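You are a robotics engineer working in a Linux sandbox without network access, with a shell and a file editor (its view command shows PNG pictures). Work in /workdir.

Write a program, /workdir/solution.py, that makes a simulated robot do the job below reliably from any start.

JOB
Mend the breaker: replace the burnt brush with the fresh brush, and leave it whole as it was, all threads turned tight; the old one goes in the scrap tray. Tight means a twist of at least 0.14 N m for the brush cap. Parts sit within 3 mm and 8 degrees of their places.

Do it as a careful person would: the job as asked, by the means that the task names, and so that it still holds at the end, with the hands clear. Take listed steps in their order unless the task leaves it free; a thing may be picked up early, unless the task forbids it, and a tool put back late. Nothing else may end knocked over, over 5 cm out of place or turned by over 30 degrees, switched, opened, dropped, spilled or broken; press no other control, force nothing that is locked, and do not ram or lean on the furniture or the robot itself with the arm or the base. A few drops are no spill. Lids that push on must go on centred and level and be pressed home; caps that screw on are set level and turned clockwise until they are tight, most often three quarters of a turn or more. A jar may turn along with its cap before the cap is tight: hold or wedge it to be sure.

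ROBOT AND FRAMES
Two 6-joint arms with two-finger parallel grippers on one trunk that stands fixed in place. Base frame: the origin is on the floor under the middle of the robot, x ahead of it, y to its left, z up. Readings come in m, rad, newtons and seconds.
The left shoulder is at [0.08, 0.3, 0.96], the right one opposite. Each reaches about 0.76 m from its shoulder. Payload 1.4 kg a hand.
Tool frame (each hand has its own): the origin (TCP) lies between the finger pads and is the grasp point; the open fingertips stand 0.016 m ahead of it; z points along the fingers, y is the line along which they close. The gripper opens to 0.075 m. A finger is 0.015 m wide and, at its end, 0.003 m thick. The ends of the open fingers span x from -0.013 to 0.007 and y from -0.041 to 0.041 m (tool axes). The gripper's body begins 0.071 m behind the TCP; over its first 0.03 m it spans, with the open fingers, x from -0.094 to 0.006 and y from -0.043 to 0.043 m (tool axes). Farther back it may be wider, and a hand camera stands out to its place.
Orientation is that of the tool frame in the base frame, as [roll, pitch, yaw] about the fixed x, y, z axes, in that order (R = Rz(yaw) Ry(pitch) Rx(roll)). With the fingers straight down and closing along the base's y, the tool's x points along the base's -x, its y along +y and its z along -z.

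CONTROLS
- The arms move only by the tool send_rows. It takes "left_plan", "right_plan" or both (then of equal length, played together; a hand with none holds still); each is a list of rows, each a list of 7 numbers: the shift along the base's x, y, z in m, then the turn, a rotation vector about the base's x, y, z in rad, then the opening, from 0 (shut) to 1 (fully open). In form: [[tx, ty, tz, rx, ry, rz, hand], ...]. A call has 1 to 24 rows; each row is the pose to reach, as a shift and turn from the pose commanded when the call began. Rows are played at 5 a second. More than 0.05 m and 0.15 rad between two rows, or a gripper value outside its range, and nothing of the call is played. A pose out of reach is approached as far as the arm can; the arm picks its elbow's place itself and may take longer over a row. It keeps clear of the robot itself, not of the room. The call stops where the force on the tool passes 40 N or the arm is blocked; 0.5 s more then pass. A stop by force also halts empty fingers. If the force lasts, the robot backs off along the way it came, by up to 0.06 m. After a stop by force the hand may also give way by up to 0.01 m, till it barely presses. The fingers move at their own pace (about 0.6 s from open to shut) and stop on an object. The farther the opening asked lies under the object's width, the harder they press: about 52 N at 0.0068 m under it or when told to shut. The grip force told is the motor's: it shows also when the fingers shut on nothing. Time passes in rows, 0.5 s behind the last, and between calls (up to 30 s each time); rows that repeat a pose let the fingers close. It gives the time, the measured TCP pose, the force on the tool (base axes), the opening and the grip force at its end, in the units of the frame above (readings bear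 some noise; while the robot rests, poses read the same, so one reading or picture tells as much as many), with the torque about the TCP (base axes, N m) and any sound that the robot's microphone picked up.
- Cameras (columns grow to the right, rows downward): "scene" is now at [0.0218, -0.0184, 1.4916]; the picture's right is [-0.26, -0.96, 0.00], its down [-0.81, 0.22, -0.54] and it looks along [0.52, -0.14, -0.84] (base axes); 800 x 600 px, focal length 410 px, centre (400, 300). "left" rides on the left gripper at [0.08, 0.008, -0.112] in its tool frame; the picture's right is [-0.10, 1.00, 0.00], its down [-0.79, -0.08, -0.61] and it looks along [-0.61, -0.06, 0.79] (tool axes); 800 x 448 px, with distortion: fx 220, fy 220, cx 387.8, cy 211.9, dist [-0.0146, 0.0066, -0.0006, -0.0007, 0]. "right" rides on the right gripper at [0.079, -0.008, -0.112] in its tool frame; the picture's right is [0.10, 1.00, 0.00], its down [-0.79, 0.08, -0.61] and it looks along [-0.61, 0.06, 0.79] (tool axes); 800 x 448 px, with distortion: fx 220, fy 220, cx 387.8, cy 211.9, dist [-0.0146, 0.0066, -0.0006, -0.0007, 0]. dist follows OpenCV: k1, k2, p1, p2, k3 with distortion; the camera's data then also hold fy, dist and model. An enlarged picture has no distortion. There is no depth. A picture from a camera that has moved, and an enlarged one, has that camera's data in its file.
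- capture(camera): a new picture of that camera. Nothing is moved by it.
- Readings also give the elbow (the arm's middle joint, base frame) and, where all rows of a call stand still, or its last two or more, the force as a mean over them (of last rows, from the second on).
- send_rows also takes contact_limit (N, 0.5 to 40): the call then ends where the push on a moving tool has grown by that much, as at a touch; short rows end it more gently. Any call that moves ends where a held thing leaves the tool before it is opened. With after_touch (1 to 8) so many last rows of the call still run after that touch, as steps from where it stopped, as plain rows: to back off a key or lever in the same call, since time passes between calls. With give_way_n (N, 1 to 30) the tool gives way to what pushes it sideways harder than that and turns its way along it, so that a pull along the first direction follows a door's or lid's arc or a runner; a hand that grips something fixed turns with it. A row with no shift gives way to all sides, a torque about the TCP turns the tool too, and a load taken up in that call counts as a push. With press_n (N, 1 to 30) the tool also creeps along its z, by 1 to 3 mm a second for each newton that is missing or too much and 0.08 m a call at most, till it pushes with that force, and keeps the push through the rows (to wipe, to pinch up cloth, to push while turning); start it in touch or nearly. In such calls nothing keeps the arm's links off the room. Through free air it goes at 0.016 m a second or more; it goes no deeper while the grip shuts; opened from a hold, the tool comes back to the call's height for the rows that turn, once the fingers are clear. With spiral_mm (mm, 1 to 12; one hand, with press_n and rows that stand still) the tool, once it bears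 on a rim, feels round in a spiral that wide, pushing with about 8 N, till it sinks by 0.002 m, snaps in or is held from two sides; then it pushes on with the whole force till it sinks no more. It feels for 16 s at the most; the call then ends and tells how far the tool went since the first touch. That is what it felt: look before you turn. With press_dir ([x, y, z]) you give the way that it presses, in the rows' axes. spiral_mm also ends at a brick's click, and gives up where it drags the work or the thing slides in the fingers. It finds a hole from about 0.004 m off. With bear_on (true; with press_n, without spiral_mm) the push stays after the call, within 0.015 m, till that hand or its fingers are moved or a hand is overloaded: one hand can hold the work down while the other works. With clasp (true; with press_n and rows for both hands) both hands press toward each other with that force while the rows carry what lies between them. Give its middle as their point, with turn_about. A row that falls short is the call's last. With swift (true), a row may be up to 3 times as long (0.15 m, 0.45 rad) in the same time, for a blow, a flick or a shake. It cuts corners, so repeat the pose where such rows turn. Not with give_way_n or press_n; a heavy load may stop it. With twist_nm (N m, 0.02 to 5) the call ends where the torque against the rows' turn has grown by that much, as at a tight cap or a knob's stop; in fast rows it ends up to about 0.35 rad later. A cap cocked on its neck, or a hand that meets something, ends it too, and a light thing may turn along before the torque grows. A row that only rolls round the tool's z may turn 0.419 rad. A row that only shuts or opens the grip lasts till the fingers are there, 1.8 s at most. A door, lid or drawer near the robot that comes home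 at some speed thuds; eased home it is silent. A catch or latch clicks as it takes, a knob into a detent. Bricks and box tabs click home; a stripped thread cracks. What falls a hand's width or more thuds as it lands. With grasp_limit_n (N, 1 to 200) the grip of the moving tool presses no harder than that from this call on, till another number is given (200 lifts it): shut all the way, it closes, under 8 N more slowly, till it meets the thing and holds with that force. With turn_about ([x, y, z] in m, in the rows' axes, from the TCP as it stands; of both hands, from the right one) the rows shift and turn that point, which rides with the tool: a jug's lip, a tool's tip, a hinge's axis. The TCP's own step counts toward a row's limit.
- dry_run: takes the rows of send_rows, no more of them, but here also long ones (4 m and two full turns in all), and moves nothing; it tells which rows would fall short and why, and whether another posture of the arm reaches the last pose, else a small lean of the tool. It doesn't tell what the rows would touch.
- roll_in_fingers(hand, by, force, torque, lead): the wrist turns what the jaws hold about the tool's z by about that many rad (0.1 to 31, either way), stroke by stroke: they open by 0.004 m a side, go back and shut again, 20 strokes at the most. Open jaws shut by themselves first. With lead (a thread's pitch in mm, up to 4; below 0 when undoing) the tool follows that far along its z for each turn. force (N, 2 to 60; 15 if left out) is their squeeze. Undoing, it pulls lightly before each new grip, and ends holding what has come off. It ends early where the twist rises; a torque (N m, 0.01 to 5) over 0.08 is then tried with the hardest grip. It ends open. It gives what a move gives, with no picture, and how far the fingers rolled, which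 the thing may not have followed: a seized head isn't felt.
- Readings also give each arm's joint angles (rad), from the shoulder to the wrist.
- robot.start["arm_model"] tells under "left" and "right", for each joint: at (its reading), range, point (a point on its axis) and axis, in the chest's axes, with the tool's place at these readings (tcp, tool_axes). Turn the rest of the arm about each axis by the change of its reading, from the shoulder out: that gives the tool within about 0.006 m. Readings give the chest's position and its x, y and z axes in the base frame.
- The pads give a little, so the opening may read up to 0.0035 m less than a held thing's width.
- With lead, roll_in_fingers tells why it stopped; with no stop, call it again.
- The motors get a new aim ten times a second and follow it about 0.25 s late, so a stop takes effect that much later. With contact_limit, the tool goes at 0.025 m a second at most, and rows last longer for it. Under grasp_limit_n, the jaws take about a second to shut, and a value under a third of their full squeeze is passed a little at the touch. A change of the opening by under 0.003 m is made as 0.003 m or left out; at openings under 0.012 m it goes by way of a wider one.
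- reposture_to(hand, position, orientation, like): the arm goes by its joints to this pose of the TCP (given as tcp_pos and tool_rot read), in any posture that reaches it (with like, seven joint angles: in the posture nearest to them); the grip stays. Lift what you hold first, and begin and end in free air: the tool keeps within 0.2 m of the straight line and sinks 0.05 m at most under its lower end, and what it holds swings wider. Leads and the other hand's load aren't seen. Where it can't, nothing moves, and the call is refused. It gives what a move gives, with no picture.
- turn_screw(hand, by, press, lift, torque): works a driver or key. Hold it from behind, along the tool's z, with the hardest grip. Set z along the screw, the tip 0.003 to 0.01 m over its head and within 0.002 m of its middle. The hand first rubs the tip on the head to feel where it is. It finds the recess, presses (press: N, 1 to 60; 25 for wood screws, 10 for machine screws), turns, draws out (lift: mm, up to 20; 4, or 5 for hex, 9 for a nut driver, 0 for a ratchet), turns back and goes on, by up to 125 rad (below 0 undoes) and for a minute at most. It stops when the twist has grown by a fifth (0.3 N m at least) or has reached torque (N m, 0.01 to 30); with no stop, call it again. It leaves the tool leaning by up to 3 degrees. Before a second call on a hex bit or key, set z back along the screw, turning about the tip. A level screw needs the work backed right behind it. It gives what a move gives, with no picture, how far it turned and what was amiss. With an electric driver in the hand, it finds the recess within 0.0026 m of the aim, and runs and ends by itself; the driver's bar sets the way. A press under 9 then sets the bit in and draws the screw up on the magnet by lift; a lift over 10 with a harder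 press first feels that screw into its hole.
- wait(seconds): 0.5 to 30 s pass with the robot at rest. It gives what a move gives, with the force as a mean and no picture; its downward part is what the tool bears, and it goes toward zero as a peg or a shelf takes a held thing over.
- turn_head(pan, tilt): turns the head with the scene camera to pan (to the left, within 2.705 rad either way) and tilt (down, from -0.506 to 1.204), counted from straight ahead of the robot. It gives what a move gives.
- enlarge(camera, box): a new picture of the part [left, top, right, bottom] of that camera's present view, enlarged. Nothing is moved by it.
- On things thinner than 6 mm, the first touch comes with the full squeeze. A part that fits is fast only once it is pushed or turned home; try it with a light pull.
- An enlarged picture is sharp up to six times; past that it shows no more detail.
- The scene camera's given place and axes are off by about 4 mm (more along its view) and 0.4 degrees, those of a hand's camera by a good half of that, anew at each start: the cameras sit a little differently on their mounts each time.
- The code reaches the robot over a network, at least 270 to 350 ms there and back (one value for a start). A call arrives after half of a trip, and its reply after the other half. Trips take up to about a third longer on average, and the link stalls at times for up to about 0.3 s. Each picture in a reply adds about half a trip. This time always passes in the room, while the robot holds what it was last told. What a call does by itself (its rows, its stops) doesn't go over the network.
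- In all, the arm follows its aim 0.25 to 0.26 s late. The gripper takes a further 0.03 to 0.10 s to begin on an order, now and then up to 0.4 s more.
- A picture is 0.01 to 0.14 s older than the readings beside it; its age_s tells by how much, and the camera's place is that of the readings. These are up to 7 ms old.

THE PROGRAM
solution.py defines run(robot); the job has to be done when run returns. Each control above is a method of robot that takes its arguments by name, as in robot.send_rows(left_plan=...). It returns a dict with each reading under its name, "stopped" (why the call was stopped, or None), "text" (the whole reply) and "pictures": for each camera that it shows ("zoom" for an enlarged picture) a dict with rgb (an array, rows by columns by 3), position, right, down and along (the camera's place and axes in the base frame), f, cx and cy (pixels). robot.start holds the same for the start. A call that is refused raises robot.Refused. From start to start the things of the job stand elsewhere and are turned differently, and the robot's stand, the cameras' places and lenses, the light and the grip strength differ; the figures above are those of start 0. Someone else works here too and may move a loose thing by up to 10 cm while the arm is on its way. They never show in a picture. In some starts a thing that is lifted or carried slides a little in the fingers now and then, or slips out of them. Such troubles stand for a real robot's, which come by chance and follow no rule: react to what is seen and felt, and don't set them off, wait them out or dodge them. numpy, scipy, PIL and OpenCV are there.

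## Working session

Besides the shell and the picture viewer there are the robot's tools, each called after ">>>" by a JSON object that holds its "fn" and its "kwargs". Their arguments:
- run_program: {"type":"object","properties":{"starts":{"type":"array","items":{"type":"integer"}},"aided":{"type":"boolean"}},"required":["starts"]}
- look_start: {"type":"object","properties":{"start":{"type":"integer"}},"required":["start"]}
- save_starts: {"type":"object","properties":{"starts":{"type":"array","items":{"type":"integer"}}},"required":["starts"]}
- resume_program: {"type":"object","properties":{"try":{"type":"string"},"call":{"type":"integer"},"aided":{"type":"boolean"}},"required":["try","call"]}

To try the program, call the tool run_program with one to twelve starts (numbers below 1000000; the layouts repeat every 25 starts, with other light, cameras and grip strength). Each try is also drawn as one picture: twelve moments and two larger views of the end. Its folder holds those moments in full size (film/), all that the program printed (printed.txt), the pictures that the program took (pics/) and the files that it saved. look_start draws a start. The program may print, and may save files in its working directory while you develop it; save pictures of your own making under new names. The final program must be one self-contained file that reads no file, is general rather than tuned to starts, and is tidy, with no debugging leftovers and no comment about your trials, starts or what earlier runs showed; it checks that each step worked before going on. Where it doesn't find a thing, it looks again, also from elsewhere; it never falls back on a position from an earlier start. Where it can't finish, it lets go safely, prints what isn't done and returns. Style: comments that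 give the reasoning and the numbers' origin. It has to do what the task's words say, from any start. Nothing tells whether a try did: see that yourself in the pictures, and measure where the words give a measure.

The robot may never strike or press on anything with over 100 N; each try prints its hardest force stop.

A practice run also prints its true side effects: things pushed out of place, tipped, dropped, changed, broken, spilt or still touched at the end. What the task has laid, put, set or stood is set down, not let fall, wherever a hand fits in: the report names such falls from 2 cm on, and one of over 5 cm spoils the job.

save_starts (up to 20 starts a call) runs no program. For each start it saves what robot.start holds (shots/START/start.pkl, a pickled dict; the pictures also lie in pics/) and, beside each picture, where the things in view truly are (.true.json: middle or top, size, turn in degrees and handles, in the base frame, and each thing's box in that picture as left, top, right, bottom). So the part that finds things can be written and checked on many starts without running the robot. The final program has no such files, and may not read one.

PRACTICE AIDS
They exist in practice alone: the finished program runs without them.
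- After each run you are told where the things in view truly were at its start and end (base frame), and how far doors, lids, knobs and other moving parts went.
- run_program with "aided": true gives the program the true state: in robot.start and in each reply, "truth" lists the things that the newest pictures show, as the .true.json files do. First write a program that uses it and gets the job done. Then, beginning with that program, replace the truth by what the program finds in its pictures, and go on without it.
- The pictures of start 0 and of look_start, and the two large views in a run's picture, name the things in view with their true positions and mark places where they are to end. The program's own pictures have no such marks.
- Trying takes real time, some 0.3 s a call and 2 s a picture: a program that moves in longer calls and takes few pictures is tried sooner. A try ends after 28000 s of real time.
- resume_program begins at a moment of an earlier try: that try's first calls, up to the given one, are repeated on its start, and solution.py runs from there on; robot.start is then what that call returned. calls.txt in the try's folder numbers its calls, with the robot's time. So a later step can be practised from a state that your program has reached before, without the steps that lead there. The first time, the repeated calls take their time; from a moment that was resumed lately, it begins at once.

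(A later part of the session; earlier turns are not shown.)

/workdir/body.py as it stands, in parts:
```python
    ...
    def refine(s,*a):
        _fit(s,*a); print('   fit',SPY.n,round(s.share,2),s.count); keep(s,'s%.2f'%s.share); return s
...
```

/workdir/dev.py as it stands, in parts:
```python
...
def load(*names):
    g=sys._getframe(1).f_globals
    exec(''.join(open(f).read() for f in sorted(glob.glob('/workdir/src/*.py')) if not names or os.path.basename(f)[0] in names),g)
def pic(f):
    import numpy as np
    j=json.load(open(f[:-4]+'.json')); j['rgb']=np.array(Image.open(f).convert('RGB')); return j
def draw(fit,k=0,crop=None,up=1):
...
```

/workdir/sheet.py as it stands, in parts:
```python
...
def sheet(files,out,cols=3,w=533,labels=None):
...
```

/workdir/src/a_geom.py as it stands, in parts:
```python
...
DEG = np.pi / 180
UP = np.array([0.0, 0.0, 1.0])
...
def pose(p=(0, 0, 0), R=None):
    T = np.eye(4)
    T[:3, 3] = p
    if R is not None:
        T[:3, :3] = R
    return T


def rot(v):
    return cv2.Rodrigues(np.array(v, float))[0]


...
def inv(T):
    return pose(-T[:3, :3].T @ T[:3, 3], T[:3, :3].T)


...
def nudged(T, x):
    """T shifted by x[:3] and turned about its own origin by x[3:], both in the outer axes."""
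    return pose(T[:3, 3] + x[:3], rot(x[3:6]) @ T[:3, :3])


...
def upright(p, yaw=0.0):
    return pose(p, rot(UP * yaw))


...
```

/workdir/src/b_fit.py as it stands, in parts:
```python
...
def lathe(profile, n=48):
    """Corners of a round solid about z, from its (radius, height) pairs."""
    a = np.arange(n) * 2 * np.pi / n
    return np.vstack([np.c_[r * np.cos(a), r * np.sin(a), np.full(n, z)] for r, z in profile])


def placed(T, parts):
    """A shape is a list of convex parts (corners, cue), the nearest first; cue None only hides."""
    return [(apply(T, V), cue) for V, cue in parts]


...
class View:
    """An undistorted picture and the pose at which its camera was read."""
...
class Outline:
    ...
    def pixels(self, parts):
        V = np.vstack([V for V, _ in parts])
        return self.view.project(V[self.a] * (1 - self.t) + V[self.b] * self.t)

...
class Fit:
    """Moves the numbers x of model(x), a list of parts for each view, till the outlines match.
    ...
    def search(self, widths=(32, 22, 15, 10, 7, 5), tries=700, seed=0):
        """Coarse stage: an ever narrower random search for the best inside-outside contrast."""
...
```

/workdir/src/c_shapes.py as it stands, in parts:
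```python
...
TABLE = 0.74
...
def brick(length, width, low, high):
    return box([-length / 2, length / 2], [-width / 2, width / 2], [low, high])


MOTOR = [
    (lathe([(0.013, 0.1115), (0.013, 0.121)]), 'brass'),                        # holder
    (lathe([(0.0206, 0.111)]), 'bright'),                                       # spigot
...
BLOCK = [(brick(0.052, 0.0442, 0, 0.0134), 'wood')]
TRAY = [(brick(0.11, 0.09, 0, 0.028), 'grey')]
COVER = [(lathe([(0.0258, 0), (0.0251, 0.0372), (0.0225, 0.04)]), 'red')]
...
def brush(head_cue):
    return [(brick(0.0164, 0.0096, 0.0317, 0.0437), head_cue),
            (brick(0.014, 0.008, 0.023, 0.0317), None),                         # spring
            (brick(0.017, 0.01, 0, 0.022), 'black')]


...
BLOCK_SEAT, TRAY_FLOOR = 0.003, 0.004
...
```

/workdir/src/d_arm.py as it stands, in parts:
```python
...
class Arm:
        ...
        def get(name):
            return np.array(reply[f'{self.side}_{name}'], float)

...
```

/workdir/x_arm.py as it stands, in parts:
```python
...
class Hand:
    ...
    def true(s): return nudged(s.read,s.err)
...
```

```bash
cd /workdir && cat src/g_hands.py src/z_run.py harness.py body.py dev.py mk.sh sheet.py; ls runs/012_start0 runs/012_start0/pics
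```

```text
# ---------------------------------------------------------------- planning and single moves

LEANS = np.arange(10, 46, 5) * DEG      # leaning outward buys the reach that these arms lack
HOVER = 0.05                            # lifts each part clear of the one that it sits on
CLEAR = 0.014                           # room kept round the hand in free moves
ON_TABLE = spread(5, 5, 0.4, 0.3, 0.3, 0.3)
IN_HAND = spread(2, 0.5, 2, 1, 4, 1)    # the jaws fix a part across them; it can slide or swing between


class Hands:
    """Looks, grips, carries and sets down, with one arm at a time."""

    def __init__(self, robot):
        self.bench = Bench(robot)
        self.arms = [Arm(robot, side) for side in ('left', 'right')]
        self.arm = None

    # -- looking

    def look(self, loose=None, at=None, times=2.0):
        """Corrects the working arm's pose and the loose things' by a picture; False if none fits."""
        arm, bench, loose = self.arm, self.bench, dict(loose or {})
        if at is None:
            at = (apply(arm.T, UP * 0.02) + bench.motor.point(0.06)) / 2
        view = arm.picture(at, times)
        for widths in ((), (16, 11, 8, 5), (32, 22, 15, 10, 7, 5)):
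            sight = Sight(arm, view, bench.things, [bench.motor], loose)
            sight.fit.search(np.array(widths) * times / 2).refine()
            if sight.sound():
                sight.accept()
                return True
        return False

    def get_bearings(self):
        """An arm's first looks at the motor, from high up: its readings are still degrees off."""
        arm, bench = self.arm, self.bench
        fingers_found = False
        for shift, turn in ((0.0, 0), (0.03, 20), (-0.03, -20), (0.06, 0)):
            heading = self.broadside - arm.sign * (15 + turn) * DEG
            point = bench.motor.point(0.21) + rot(UP * heading) @ [-0.06, shift, 0]
            goals = [pose(point, tool_axes(heading, lean)) for lean in LEANS]
            arm.move(next(filter(arm.reaches, goals), goals[-1]))
            fingers_found = fingers_found or arm.find_fingers()
            view = arm.picture()
            for seed in range(3):
                sight = Sight(arm, view, bench.things, [bench.motor], {})
                sight.fit.search((16, 11, 8, 5, 4), seed=seed).refine()
                if fingers_found and sight.sound():
                    sight.accept()
                    if self.look():
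                        arm.knows_itself = True
                        return
        raise Trouble(f'the {arm.side} camera does not make out the motor')

    # -- planning

    @property
    def broadside(self):
        """The heading square to the motor, away from the robot: it shows the motor best."""
        return wrap(yaw_of(self.bench.motor.T) + np.pi / 2, np.pi)

    def grip_pose(self, thing, T, heading, lean):
        return pose(apply(T, UP * thing.grip), tool_axes(heading, lean)) @ pose(UP * -PADS)

    def gape(self, thing):
        return min(JAWS, thing.width + 0.02)

    def grip_at(self, arm, thing, T, lean, room, any_way=False):
        """A grip on the thing standing at T that the arm reaches with that much room, or None."""
        if thing.is_round or any_way:
            headings = self.broadside + DEG * np.array(sorted(range(-80, 81, 10), key=abs))
        else:
            headings = [wrap(yaw_of(T) + np.pi / 2 - self.broadside, np.pi) + self.broadside]
        hand = hand_points(self.gape(thing))
        # The hand may come as near as it must to what the thing sits in.
        near = [t for t in self.bench.things if t is thing or t.distance(T[None, :3, 3]) < 0.002]
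        for heading in headings:
            G = self.grip_pose(thing, T, heading, lean)
            points = apply(G, hand)
            body = points[hand[:, 2] < -0.05]
            if (self.bench.room(points, near) > room and self.bench.room(body, [thing]) > CLEAR
                    and body[:, 2].min() > TABLE + CLEAR
                    and arm.reaches(G) and arm.reaches(raised(G, HOVER + 0.01))):
                return G
        return None

    def choices(self):
        """Arms and leans, the least lean first; a change of arms counts as ten degrees."""
        pairs = [(arm, lean) for lean in LEANS for arm in self.arms]
        return sorted(pairs, key=lambda pair: pair[1] + 10 * DEG * (pair[0] is not self.arm))

    def parking(self, arm, thing, lean):
        """A free place for a part on the mat and the grip there, or None."""
        bench = self.bench
        others = [t for t in bench.things if t is not thing and t.point()[2] < TABLE + 0.01]
        for bare, room in ((0.06, 0.025), (0.045, CLEAR)):
            spots = [T for T in bench.free_spots(bare) if min(t.distance(T[None, :3, 3]) for t in others) > bare]
            for T in spots[:60:2]:
                G = self.grip_at(arm, thing, T, lean, room)
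                if G is not None:
                    return T, G
        return None

    # -- moving

    def rest(self, arm):
        """Draws a hand up and aside, out of the other's way and the head camera's view."""
        if arm.T[2, 3] < 0.93:
            arm.move(raised(arm.T, 0.95 - arm.T[2, 3]))
        arm.move(pose([0.32, arm.sign * 0.43, 0.99], tool_axes(arm.sign * 10 * DEG, 15 * DEG)))
        if arm is self.arm:
            self.arm = None

    def use(self, arm):
        if arm is not self.arm:
            if self.arm:
                self.rest(self.arm)
            self.arm = arm
            if not arm.knows_itself:
                self.get_bearings()

    def travel(self, goal):
        """Goes to goal by the lowest way that keeps the hand and its load clear: up, across, down."""
        arm = self.arm
        points = hand_points(arm.width)
        if arm.held:
            points = np.r_[points, apply(arm.hold, arm.held.corners)]

        def room(T):
            return self.bench.room(apply(T, points), [arm.held])

        lifts = np.arange(0, 0.17, 0.02)
        ends = [[raised(T, h) for h in lifts if h == 0 or arm.reaches(raised(T, h))] for T in (arm.T, goal)]
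        best = None
        for a, b in sorted(((a, b) for a in ends[0] for b in ends[1]), key=lambda ab: ab[0][2, 3] + ab[1][2, 3]):
            least = min(map(room, line(a, b, 0.012, 0.15)))
            if best is None or least > best[0]:
                best = least, a, b
            if least > min(CLEAR, room(goal) - 0.002):
                break
        least, a, b = best
        if least < 0.004:
            raise Trouble(f'no free way for the {arm.side} arm')
        for corner in (a, b, goal):
            if norm(gap(arm.T, corner)[:3]) > 0.004 or corner is goal:
                arm.move(corner)


def run(robot):
    pass


# ======== dev harness
import pickle, sys, json, traceback, time
np.set_printoptions(precision=1, suppress=True, linewidth=200)
class Spy:
    def __init__(s, robot, n0=0):
        s.r = robot; s.start = robot.start; s.Refused = robot.Refused; s.n = n0; s.truth = {}; s.clock = 0; s.note(robot.start); s.verbose = False
    def note(s, r):
        for t in r.get('truth', []) or []: s.truth[t['name']] = dict(t, n=s.n)
        s.clock = r.get('clock', s.clock)
    def __getattr__(s, name):
        if name.startswith('__'): raise AttributeError(name)
        f = getattr(s.r, name)
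        def call(**kw):
            r = f(**kw); s.n += 1; s.note(r)
            extra = [l for l in r['text'].split('\n') if l.startswith(('stopped', 'heard')) or 'reach' in l or 'spiral' in l or 'press' in l]
            if extra: print(f'   [{s.n}] NOTE', extra)
            return r
        return call
SPY = None
def draw(fit, k=0):
    v = fit.views[k]; img = v.rgb.astype(np.uint8).copy()
    if hasattr(fit, 'lines') and fit.count:
        o = fit.lines[k]; uv = o.pixels(fit.model(fit.x)[k]); a = sum(len(l.a) for l in fit.lines[:k])
        for p, g in zip(uv, fit.good[a:]): cv2.circle(img, tuple(((p - .5) * 16).astype(int)), 16, (0, 255, 0) if g else (255, 0, 255), -1, cv2.LINE_AA, 4)
    return img
def keep(fit, tag): cv2.imwrite(f'fit_{SPY.n:04d}_{tag}.jpg', draw(fit)[..., ::-1], [cv2.IMWRITE_JPEG_QUALITY, 88])
TN = {'cover': 'brush cover', 'cap': 'brush cap', 'burnt brush': 'burnt brush', 'fresh brush': 'fresh brush', 'scrap tray': 'scrap tray'}
OFF = np.zeros(3)
def versus(t):
    tr = SPY.truth.get(TN.get(t.name))
    if not tr or tr['n'] != SPY.n: return ''
    return f' vs truth {1000 * (t.point(t.height / 2) - OFF - tr["centre"])} tilt {tilt_of(t.T) / DEG:.1f}/{tr["tilt"]} yaw {yaw_of(t.T) / DEG:.0f}/{tr["yaw"]}'
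_sound, _accept = Sight.sound, Sight.accept
def sound(s):
    ok = _sound(s)
    if not ok: print(f'   [{SPY.n}] unsound', [(t.name, s.tally(t)[0], round(s.tally(t)[1], 2)) for t in s.fixed + list(s.loose)]); keep(s.fit, 'bad')
    return ok
def accept(s):
    T0 = s.arm.T; P0 = {t: t.T for t in s.loose}; _accept(s); d = gap(T0, s.arm.T); keep(s.fit, 'ok')
    print(f'   [{SPY.n}] look {s.arm.side} d={1000 * d[:3]}{d[3:] / DEG}', [(t.name, s.tally(t)[0], round(s.tally(t)[1], 2)) for t in s.fixed + list(s.loose)], *[f'{t.name} moved {1000 * gap(P0[t], t.T)[:3]}{gap(P0[t], t.T)[3:] / DEG}' + versus(t) for t in s.loose])
Sight.sound, Sight.accept = sound, accept
def show(arm, tag=''):
    T = arm.T; h = np.arctan2(-T[0, 1], T[1, 1]); l = np.arctan2(T[:3, 2] @ [np.cos(h), np.sin(h), 0], -T[2, 2])
    print(f'[{SPY.n}] {tag} t={SPY.clock:.0f} {arm.side} p={1000 * T[:3, 3]} head {h / DEG:.1f} lean {l / DEG:.1f} F={arm.force} T={np.round(arm.torque * 100)} w={1000 * arm.width:.1f} lag={arm.lag / DEG}')
def swap(job, robot):
    for o in [job, job.bench] + job.arms: o.robot = robot
def checkpoint(job, name):
    swap(job, None); b = job.bench; v, t = b.view, b.top
    pickle.dump((SPY.n, OFF, flat(job)), open(f'ck_{name}.pkl', 'wb')); swap(job, SPY); print(f'=== checkpoint {name} at call {SPY.n} t={SPY.clock:.0f}')
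import io
class _P(pickle.Pickler):
    def persistent_id(s, o): return o.__name__ if isinstance(o, type) and globals().get(o.__name__) is o and o.__module__ == Thing.__module__ else None
class _U(pickle.Unpickler):
    def persistent_load(s, n): return globals()[n]
def flat(o): f = io.BytesIO(); _P(f, 2).dump(o); return f.getvalue()
def restore(robot, path):
    global SPY, OFF
    n, OFF, blob = pickle.load(open('/workdir/runs/' + path, 'rb')); job = _U(io.BytesIO(blob)).load(); SPY = Spy(robot, n); swap(job, SPY); return job
def begin(robot):
    global SPY
    SPY = Spy(robot); return SPY
def offset(b):
    global OFF
    if 'brush cover' in SPY.truth: OFF = b.cover.point(0.02) - SPY.truth['brush cover']['centre']
    print('survey offset', 1000 * OFF, 'yaw', yaw_of(b.motor.T) / DEG, 'fault', 1000 * b.fault[:3], b.fault[3:] / DEG)
_fit=Fit.refine
def run(robot):
    job=Hands(begin(robot)); b=job.bench
    def refine(s,*a):
        _fit(s,*a); print('   fit',SPY.n,round(s.share,2),s.count); keep(s,'s%.2f'%s.share); return s
    Fit.refine=refine
    for a in job.arms: job.rest(a)
    b.survey(); offset(b); Fit.refine=_fit
    for t in (b.fresh,b.tray):
        tr=SPY.truth[t.name]; print(t.name,1000*(t.point(t.height/2)-OFF-tr['centre']),wrap(yaw_of(t.T)/DEG-tr['yaw'],180))
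    print(len(b.free_spots(.06)),len(b.free_spots(.045)))
    checkpoint(job,'survey')
    for a in job.arms:
        job.use(a); show(a); print('mount',1000*(a.mount-a.given_mount)[:3,3],'err',1000*gap(a.read,a.T)[:3],gap(a.read,a.T)[3:]/DEG)
    checkpoint(job,'bearings')
import json, pickle, glob, sys, os, time
from PIL import Image
from sheet import sheet
def load(*names):
    g=sys._getframe(1).f_globals
    exec(''.join(open(f).read() for f in sorted(glob.glob('/workdir/src/*.py')) if not names or os.path.basename(f)[0] in names),g)
def pic(f):
    import numpy as np
    j=json.load(open(f[:-4]+'.json')); j['rgb']=np.array(Image.open(f).convert('RGB')); return j
def draw(fit,k=0,crop=None,up=1):
    import numpy as np, cv2
    v=fit.views[k]; img=v.rgb.astype(np.uint8).copy()
    if up!=1: img=cv2.resize(img,None,fx=up,fy=up,interpolation=cv2.INTER_CUBIC)
    if not hasattr(fit,'lines'): return img
    o=fit.lines[k]; uv=o.pixels(fit.model(fit.x)[k]); a=sum(len(l.a) for l in fit.lines[:k])
    for p,g in zip(uv,fit.good[a:]): cv2.circle(img,tuple(((p*up-.5)*16).astype(int)),16,(0,255,0) if g else (255,0,255),-1,cv2.LINE_AA,4)
    return img
cat src/*.py harness.py body.py > solution.py
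import sys
from PIL import Image, ImageDraw
def sheet(files,out,cols=3,w=533,labels=None):
    ims=[Image.open(f).convert('RGB') if isinstance(f,str) else Image.fromarray(f) for f in files]
    h=max(int(w*i.height/i.width) for i in ims)
    rows=(len(ims)+cols-1)//cols
    S=Image.new('RGB',(cols*w,rows*h))
    for k,i in enumerate(ims):
        t=i.resize((w,int(w*i.height/i.width)),Image.LANCZOS)
        lab=labels[k] if labels else (files[k][-34:] if isinstance(files[k],str) else str(k))
        d=ImageDraw.Draw(t); d.rectangle((0,0,7*len(lab),12),fill='black'); d.text((2,0),lab,fill='yellow')
        S.paste(t,((k%cols)*w,(k//cols)*h))
    S.save(out)
if __name__=='__main__':
    sheet(sys.argv[4:],sys.argv[1],int(sys.argv[2]),int(sys.argv[3]))
runs/012_start0:
calls.txt
film
film.png
fit_0007_s0.28.jpg
fit_0007_s0.97.jpg
fit_0008_s0.22.jpg
fit_0008_s0.83.jpg
fit_0009_s0.37.jpg
fit_0009_s0.42.jpg
fit_0010_s0.20.jpg
fit_0010_s0.25.jpg
fit_0011_s0.20.jpg
fit_0011_s0.24.jpg
fit_0012_s0.00.jpg
fit_0012_s0.02.jpg
fit_0015_s0.28.jpg
fit_0015_s0.96.jpg
fit_0016_s0.19.jpg
fit_0016_s0.87.jpg
fit_0017_s0.38.jpg
fit_0017_s0.41.jpg
fit_0018_s0.03.jpg
fit_0018_s0.55.jpg
fit_0019_s0.34.jpg
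fit_0019_s0.38.jpg
fit_0020_s0.19.jpg
fit_0020_s0.23.jpg
fit_0023_s0.25.jpg
fit_0023_s0.96.jpg
fit_0024_s0.23.jpg
fit_0024_s0.88.jpg
fit_0025_s0.37.jpg
fit_0025_s0.40.jpg
fit_0026_s0.01.jpg
fit_0026_s0.26.jpg
fit_0027_s0.21.jpg
fit_0027_s0.25.jpg
fit_0028_s0.08.jpg
fit_0031_s0.14.jpg
fit_0031_s0.17.jpg
fit_0032_s0.32.jpg
fit_0032_s0.93.jpg
fit_0033_s0.21.jpg
fit_0033_s0.87.jpg
fit_0034_s0.36.jpg
fit_0034_s0.40.jpg
fit_0035_s0.22.jpg
fit_0035_s0.26.jpg
fit_0036_s0.21.jpg
fit_0036_s0.25.jpg
fit_0037_s0.06.jpg
fit_0037_s0.30.jpg
pics
printed.txt
solution.py

runs/012_start0/pics:
000_left.json
000_left.png
000_right.json
000_right.png
000_scene.json
000_scene.png
007_scene.json
007_scene.png
008_zoom.json
008_zoom.png
009_zoom.json
009_zoom.png
010_zoom.json
010_zoom.png
011_zoom.json
011_zoom.png
012_zoom.json
012_zoom.png
013_zoom.json
013_zoom.png
016_scene.json
016_scene.png
017_zoom.json
017_zoom.png
018_zoom.json
018_zoom.png
019_zoom.json
019_zoom.png
020_zoom.json
020_zoom.png
021_zoom.json
021_zoom.png
022_zoom.json
022_zoom.png
025_scene.json
025_scene.png
026_zoom.json
026_zoom.png
027_zoom.json
027_zoom.png
028_zoom.json
028_zoom.png
029_zoom.json
029_zoom.png
030_zoom.json
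030_zoom.png
031_zoom.json
031_zoom.png
034_scene.json
034_scene.png
035_zoom.json
035_zoom.png
036_zoom.json
036_zoom.png
037_zoom.json
037_zoom.png
038_zoom.json
038_zoom.png
039_zoom.json
039_zoom.png
040_zoom.json
040_zoom.png
041_zoom.json
041_zoom.png
```

```bash
cd /workdir && python3 sheet.py v/a.png 3 600 runs/012_start0/fit_0007_s0.97.jpg runs/012_start0/fit_0008_s0.83.jpg runs/012_start0/fit_0009_s0.37.jpg runs/012_start0/fit_0009_s0.42.jpg $(ls runs/012_start12/fit_0008*|tail -1) $(ls runs/012_start3/fit_0009*|tail -1) && echo ok
```

```text
ok
```

View /workdir/v/a.png

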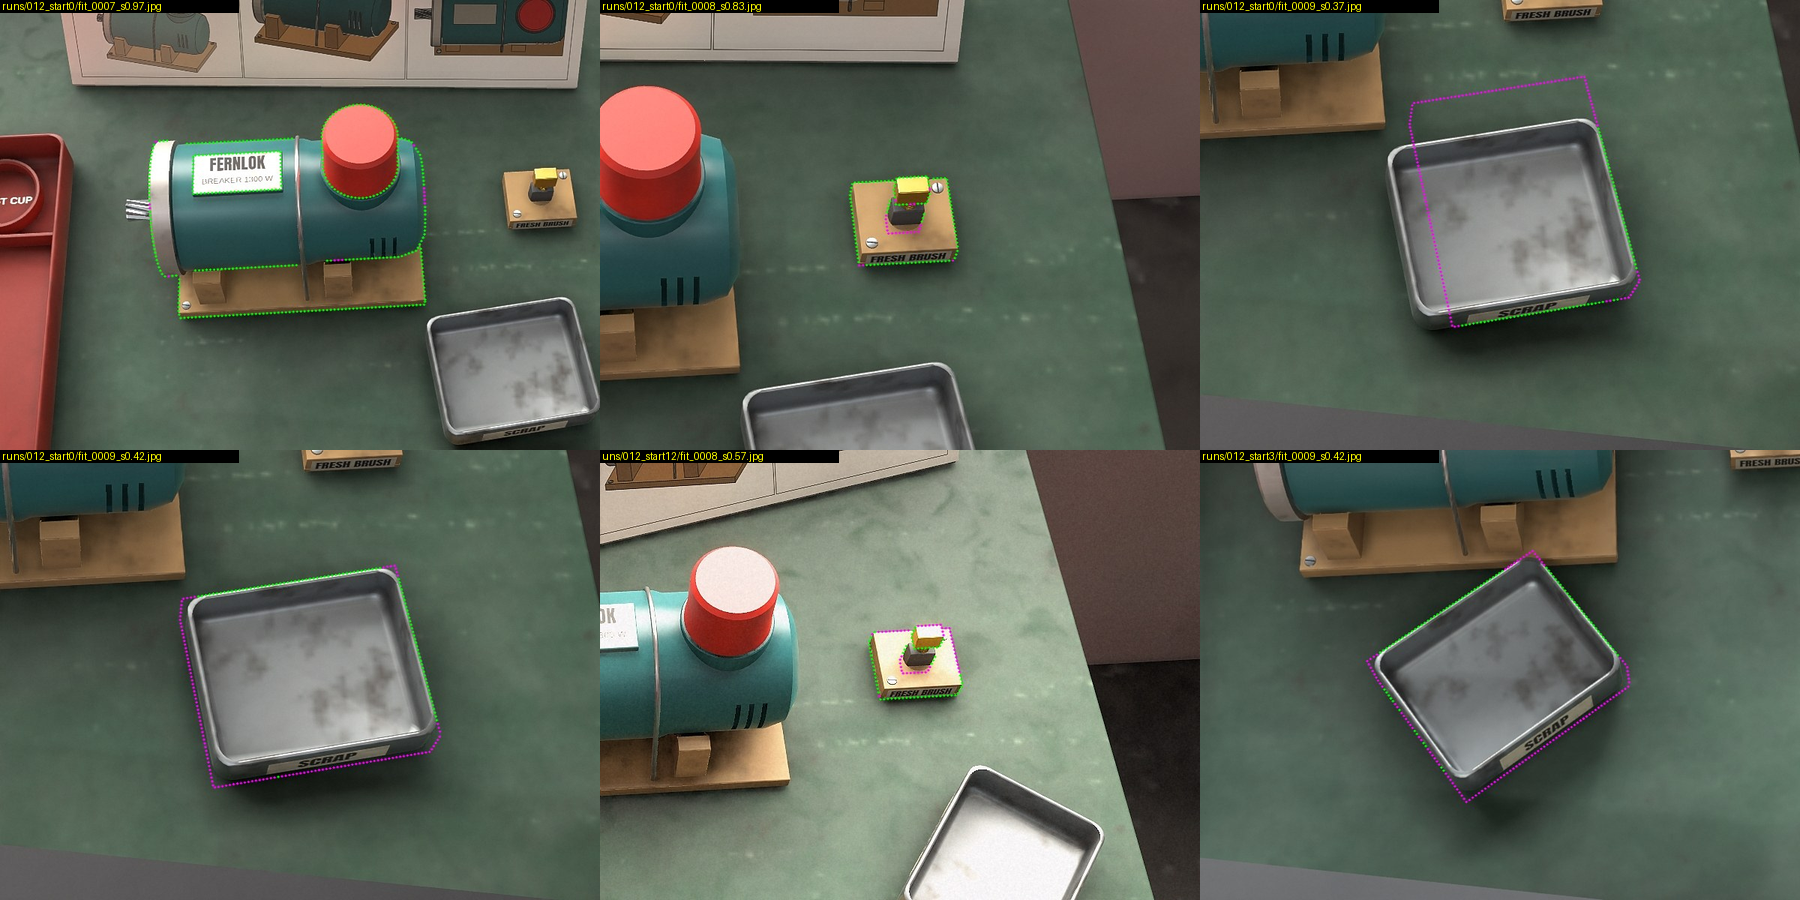

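```bash
cd /workdir && cat > t_tray.py <<'EOF'
from dev import *
load('a','b','c','e','f')
import re
def rounded(l,w,r,z):
    a=np.linspace(0,np.pi/2,6); q=np.c_[l/2-r+r*np.cos(a),w/2-r+r*np.sin(a),np.full(6,z)]
    return np.vstack([q*[i,j,1] for i in (1,-1) for j in (1,-1)])
ims=[]
for s in (0,3,9,12):
    tr={t['name']:t for t in json.load(open(f'shots/{s}/pics/000_scene.true.json'))['things']} if 0 else None
    fs=glob.glob(f'shots/{s}/pics/*scene.true.json'); d=json.load(open(fs[0]))
    d=d if isinstance(d,list) else d.get('things',d)
    t=[t for t in d if t['name']=='scrap tray'][0]
    if s==0: print(t)
    v=View(pic(f'runs/012_start{s}/pics/010_zoom.png'))
    T=upright([t['centre'][0],t['centre'][1],TABLE],t['yaw']*DEG)
    def model(x):
        return [placed(inv(v.read)@nudged(T,np.r_[x[0],x[1],0,0,0,x[2]]),[(rounded(0.106+x[3],0.086+x[4],0.009+x[5],0.028),'bright')])]
    f=Fit([v],model,[.006,.006,.05,.003,.003,.003]).search((20,14,10,7,5)).refine()
    print(s,round(f.share,2),f.count,np.round(f.x*1000,1)); ims.append(draw(f))
sheet(ims,'v/a.png',2,800)
EOF
python3 t_tray.py
```

```text
{'name': 'scrap tray', 'centre': [0.288, -0.063, 0.754], 'size': [0.11, 0.09, 0.028], 'yaw': -75.0, 'tilt': 0, 'foot_top_z': [0.74, 0.768], 'box': [348, 358, 420, 428]}
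0 0.91 172 [-11.2   4.1   3.6  -6.5  -3.7  -2.9]
3 0.85 143 [-4.7 -8.5 -2.8 -5.8 -2.6 -2.6]
9 0.91 139 [ -6.1  10.5  -1.8   0.6 -12.3  -2.8]Traceback (most recent call last):
  File "/workdir/t_tray.py", line 14, in <module>
    v=View(pic(f'runs/012_start{s}/pics/010_zoom.png'))
           ~~~^^^^^^^^^^^^^^^^^^^^^^^^^^^^^^^^^^^^^^^^
  File "/workdir/dev.py", line 9, in pic
    j=json.load(open(f[:-4]+'.json')); j['rgb']=np.array(Image.open(f).convert('RGB')); return j
                ~~~~^^^^^^^^^^^^^^^^
FileNotFoundError: [Errno 2] No such file or directory: 'runs/012_start12/pics/010_zoom.json'
```

```bash
cd /workdir && ls runs/012_start12/pics | tr '\n' ' '; python3 - <<'EOF'
import json,glob
for s in range(20):
    d=json.load(open(glob.glob(f'shots/{s}/pics/*scene.true.json')[0])); d=d if isinstance(d,list) else d.get('things',d)
    print(s,[(t['name'],t['size'],t['yaw']) for t in d if t['name'] in('scrap tray',)])
EOF
sed -i 's/for s in (0,3,9,12):/for s in (0,3,9):/' t_tray.py; python3 t_tray.py
```

```text
000_left.json 000_left.png 000_right.json 000_right.png 000_scene.json 000_scene.png 007_scene.json 007_scene.png 008_zoom.json 008_zoom.png 009_zoom.json 009_zoom.png 011_scene.json 011_scene.png 012_zoom.json 012_zoom.png 013_zoom.json 013_zoom.png 014_zoom.json 014_zoom.png 016_scene.json 016_scene.png 017_zoom.json 017_zoom.png 018_zoom.json 018_zoom.png 019_zoom.json 019_zoom.png 021_scene.json 021_scene.png 022_zoom.json 022_zoom.png 023_zoom.json 023_zoom.png 024_zoom.json 024_zoom.png 025_zoom.json 025_zoom.png 026_zoom.json 026_zoom.png 027_zoom.json 027_zoom.png 0 [('scrap tray', [0.11, 0.09, 0.028], -75.0)]
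1 [('scrap tray', [0.11, 0.09, 0.028], -81.0)]
2 [('scrap tray', [0.11, 0.09, 0.028], -84.0)]
3 [('scrap tray', [0.11, 0.09, 0.028], -46.0)]
4 [('scrap tray', [0.11, 0.09, 0.028], -52.0)]
5 [('scrap tray', [0.11, 0.09, 0.028], -76.0)]
6 [('scrap tray', [0.11, 0.09, 0.028], 76.0)]
7 [('scrap tray', [0.11, 0.09, 0.028], -73.0)]
8 [('scrap tray', [0.11, 0.09, 0.028], -26.0)]
9 [('scrap tray', [0.11, 0.09, 0.028], -161.0)]
10 [('scrap tray', [0.11, 0.09, 0.028], 129.0)]
11 [('scrap tray', [0.11, 0.09, 0.028], 156.0)]
12 [('scrap tray', [0.11, 0.09, 0.028], 153.0)]
13 [('scrap tray', [0.11, 0.09, 0.028], 111.0)]
14 [('scrap tray', [0.11, 0.09, 0.028], -58.0)]
15 [('scrap tray', [0.11, 0.09, 0.028], -92.0)]
16 [('scrap tray', [0.11, 0.09, 0.028], 14.0)]
17 [('scrap tray', [0.11, 0.09, 0.028], -153.0)]
18 [('scrap tray', [0.11, 0.09, 0.028], -89.0)]
19 [('scrap tray', [0.11, 0.09, 0.028], -48.0)]
{'name': 'scrap tray', 'centre': [0.288, -0.063, 0.754], 'size': [0.11, 0.09, 0.028], 'yaw': -75.0, 'tilt': 0, 'foot_top_z': [0.74, 0.768], 'box': [348, 358, 420, 428]}
0 0.91 172 [-11.2   4.1   3.6  -6.5  -3.7  -2.9]
3 0.85 143 [-4.7 -8.5 -2.8 -5.8 -2.6 -2.6]
9 0.91 139 [ -6.1  10.5  -1.8   0.6 -12.3  -2.8]
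```

View /workdir/v/a.png

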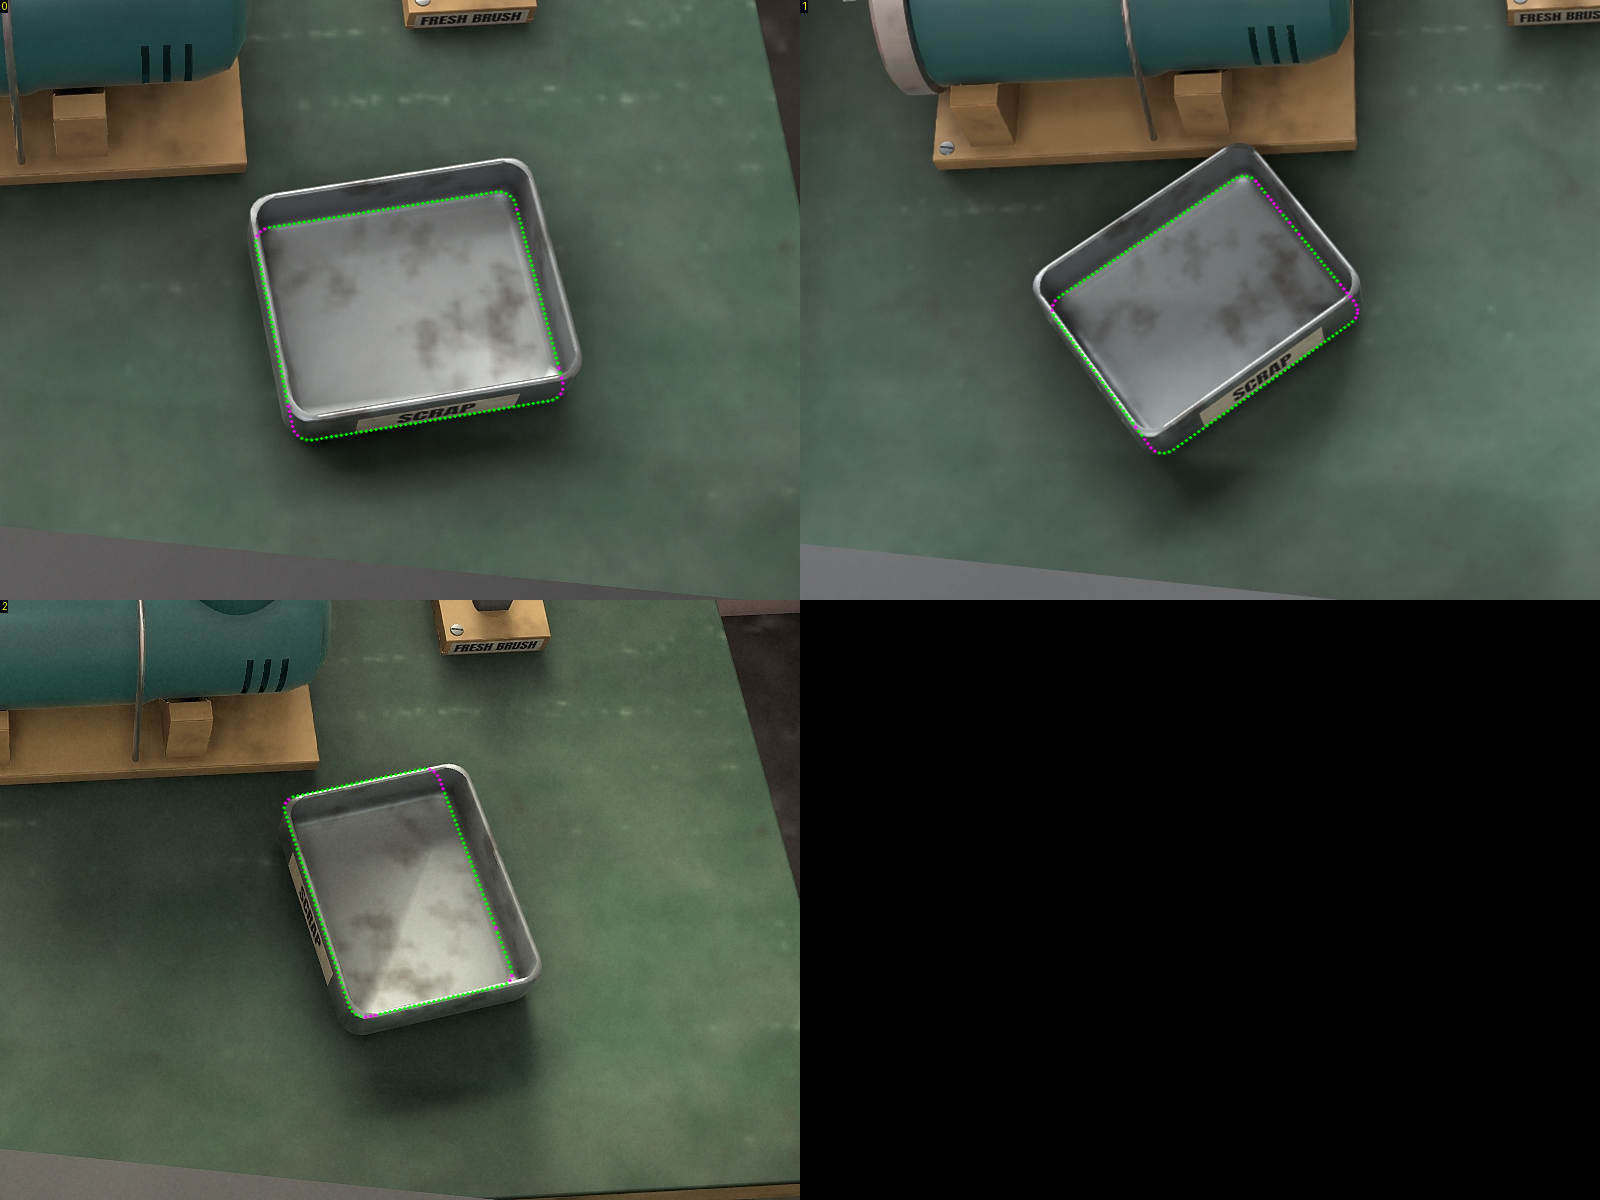

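```bash
cd /workdir && python3 - <<'EOF'
s=open('t_tray.py').read()
s=s.replace("[(rounded(0.106+x[3],0.086+x[4],0.009+x[5],0.028),'bright')]","[(np.r_[rounded(0.108+x[3],0.088+x[4],0.009+x[5],0.028),rounded(0.108+x[6],0.088+x[6],0.009+x[5],0.0)],'grey')]").replace(".003,.003,.003]",".003,.003,.003,.003]")
open('t_tray.py','w').write(s)
EOF
python3 t_tray.py
```

```text
{'name': 'scrap tray', 'centre': [0.288, -0.063, 0.754], 'size': [0.11, 0.09, 0.028], 'yaw': -75.0, 'tilt': 0, 'foot_top_z': [0.74, 0.768], 'box': [348, 358, 420, 428]}
0 0.89 184 [ 0.2  2.5  3.7  0.8 -0.5 -0.2  0.5]
3 0.8 149 [ 7.6 -1.8 -3.6  1.9 -1.5  0.6  1.8]
9 0.84 143 [-4.5  3.8 -1.6 -0.1 -0.3  0.1 -1.8]
```

View /workdir/v/a.png

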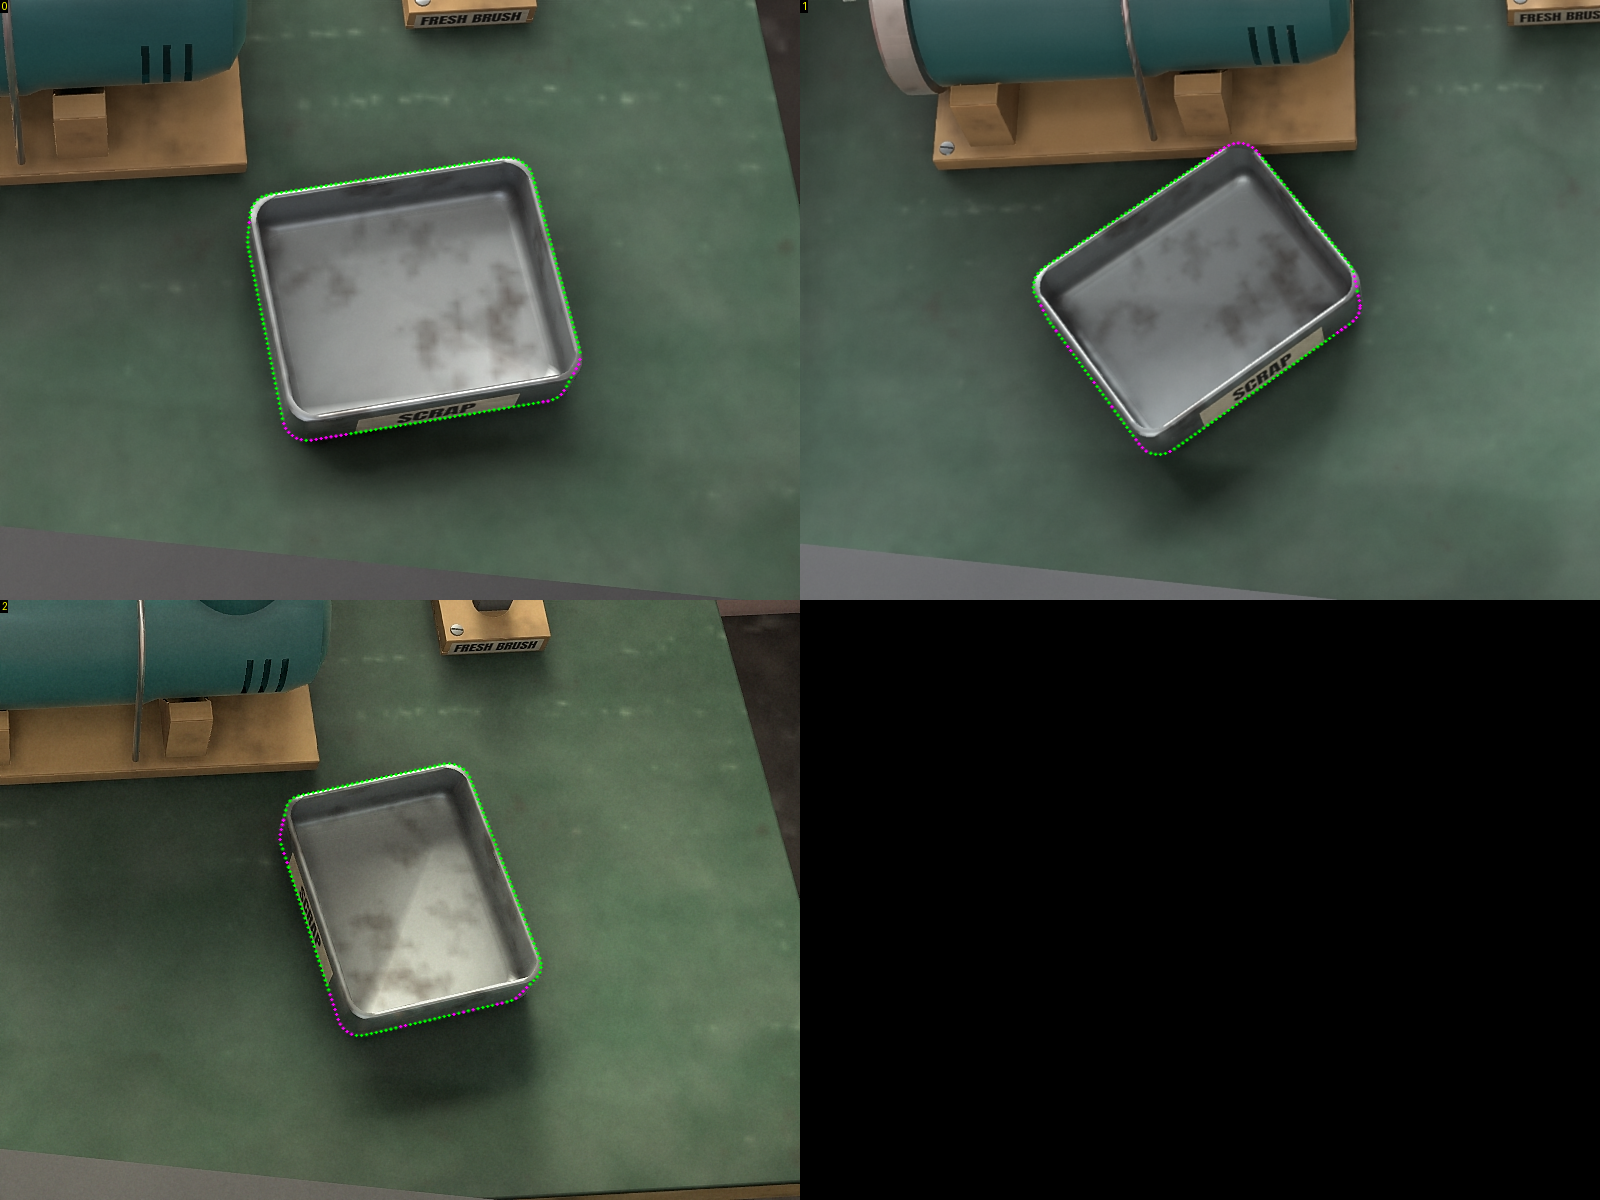

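```bash
cd /workdir && python3 - <<'EOF'
s=open('src/c_shapes.py').read()
s=s.replace('''MOTOR = [
''','''def rounded(length, width, radius, high):
    ring = lathe([(radius, 0), (radius, high)], 24) @ rot(UP * 7.5 * DEG)
    return ring + np.sign(ring) * [length / 2 - radius, width / 2 - radius, 0]


def above(shape, z):
    """What shows of a shape that is sunk that deep in something."""
    return [(np.maximum(V, [-1, -1, z]), cue) for V, cue in shape if V[:, 2].max() > z]


MOTOR = [
''',1)
s=s.replace("TRAY = [(brick(0.11, 0.09, 0, 0.028), 'grey')]","TRAY = [(rounded(0.1085, 0.088, 0.009, 0.028), 'grey')]")
open('src/c_shapes.py','w').write(s)
EOF
cat > t_blk.py <<'EOF'
from dev import *
load('a','b','c','e','f')
ims=[]
for s,n in ((0,9),(3,9),(9,9),(12,9),(12,13),(12,18)):
    d=json.load(open(glob.glob(f'shots/{s}/pics/*scene.true.json')[0])); d=d if isinstance(d,list) else d.get('things',d)
    t=[t for t in d if t['name']=='fresh brush'][0]
    v=View(pic(f'runs/012_start{s}/pics/{n:03d}_zoom.png'))
    T=upright([t['centre'][0],t['centre'][1],TABLE],t['yaw']*DEG)
    sh=above(placed(pose(UP*BLOCK_SEAT),brush('brass')),0.0134)+BLOCK
    def model(x):
        return [placed(inv(v.read)@nudged(T,np.r_[x[0],x[1],0,0,0,x[2]]),sh)]
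    f=Fit([v],model,[.006,.006,.05]).search((30,20,14,10,7,5)).refine()
    print(s,round(f.share,2),f.count,np.round(f.x*1000,1)); im=draw(f,up=3); c=(f.lines[0].pixels(f.model(f.x)[0]).mean(0)*3).astype(int); ims.append(im[c[1]-280:c[1]+280,c[0]-280:c[0]+280])
sheet(ims,'v/a.png',3,560)
EOF
python3 t_blk.py
```

```text
0 0.95 127 [-0.5  2.4  0.7]
3 0.97 115 [ 7.  -4.7 -5.6]
9 0.83 92 [-7.1  3.8 11.4]
12 0.67 74 [-0.8  1.   3.9]
12 0.0 0 [0. 0. 0.]Traceback (most recent call last):
  File "/workdir/t_blk.py", line 13, in <module>
    print(s,round(f.share,2),f.count,np.round(f.x*1000,1)); im=draw(f,up=3); c=(f.lines[0].pixels(f.model(f.x)[0]).mean(0)*3).astype(int); ims.append(im[c[1]-280:c[1]+280,c[0]-280:c[0]+280])
                                                                                ^^^^^^^
AttributeError: 'Fit' object has no attribute 'lines'
```

```bash
cd /workdir && sed -i 's/,(12,13),(12,18))/,(12,14),(12,19))/' t_blk.py && python3 t_blk.py
```

```text
0 0.95 127 [-0.5  2.4  0.7]
3 0.97 115 [ 7.  -4.7 -5.6]
9 0.83 92 [-7.1  3.8 11.4]
12 0.67 74 [-0.8  1.   3.9]
12 0.71 87 [-0.4  1.   1.6]
12 0.0 0 [0. 0. 0.]Traceback (most recent call last):
  File "/workdir/t_blk.py", line 13, in <module>
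    print(s,round(f.share,2),f.count,np.round(f.x*1000,1)); im=draw(f,up=3); c=(f.lines[0].pixels(f.model(f.x)[0]).mean(0)*3).astype(int); ims.append(im[c[1]-280:c[1]+280,c[0]-280:c[0]+280])
                                                                                ^^^^^^^
AttributeError: 'Fit' object has no attribute 'lines'
```

```bash
cd /workdir && sed -i 's/,(12,19))/)/' t_blk.py && python3 t_blk.py >/dev/null && echo ok
```

```text
ok
```

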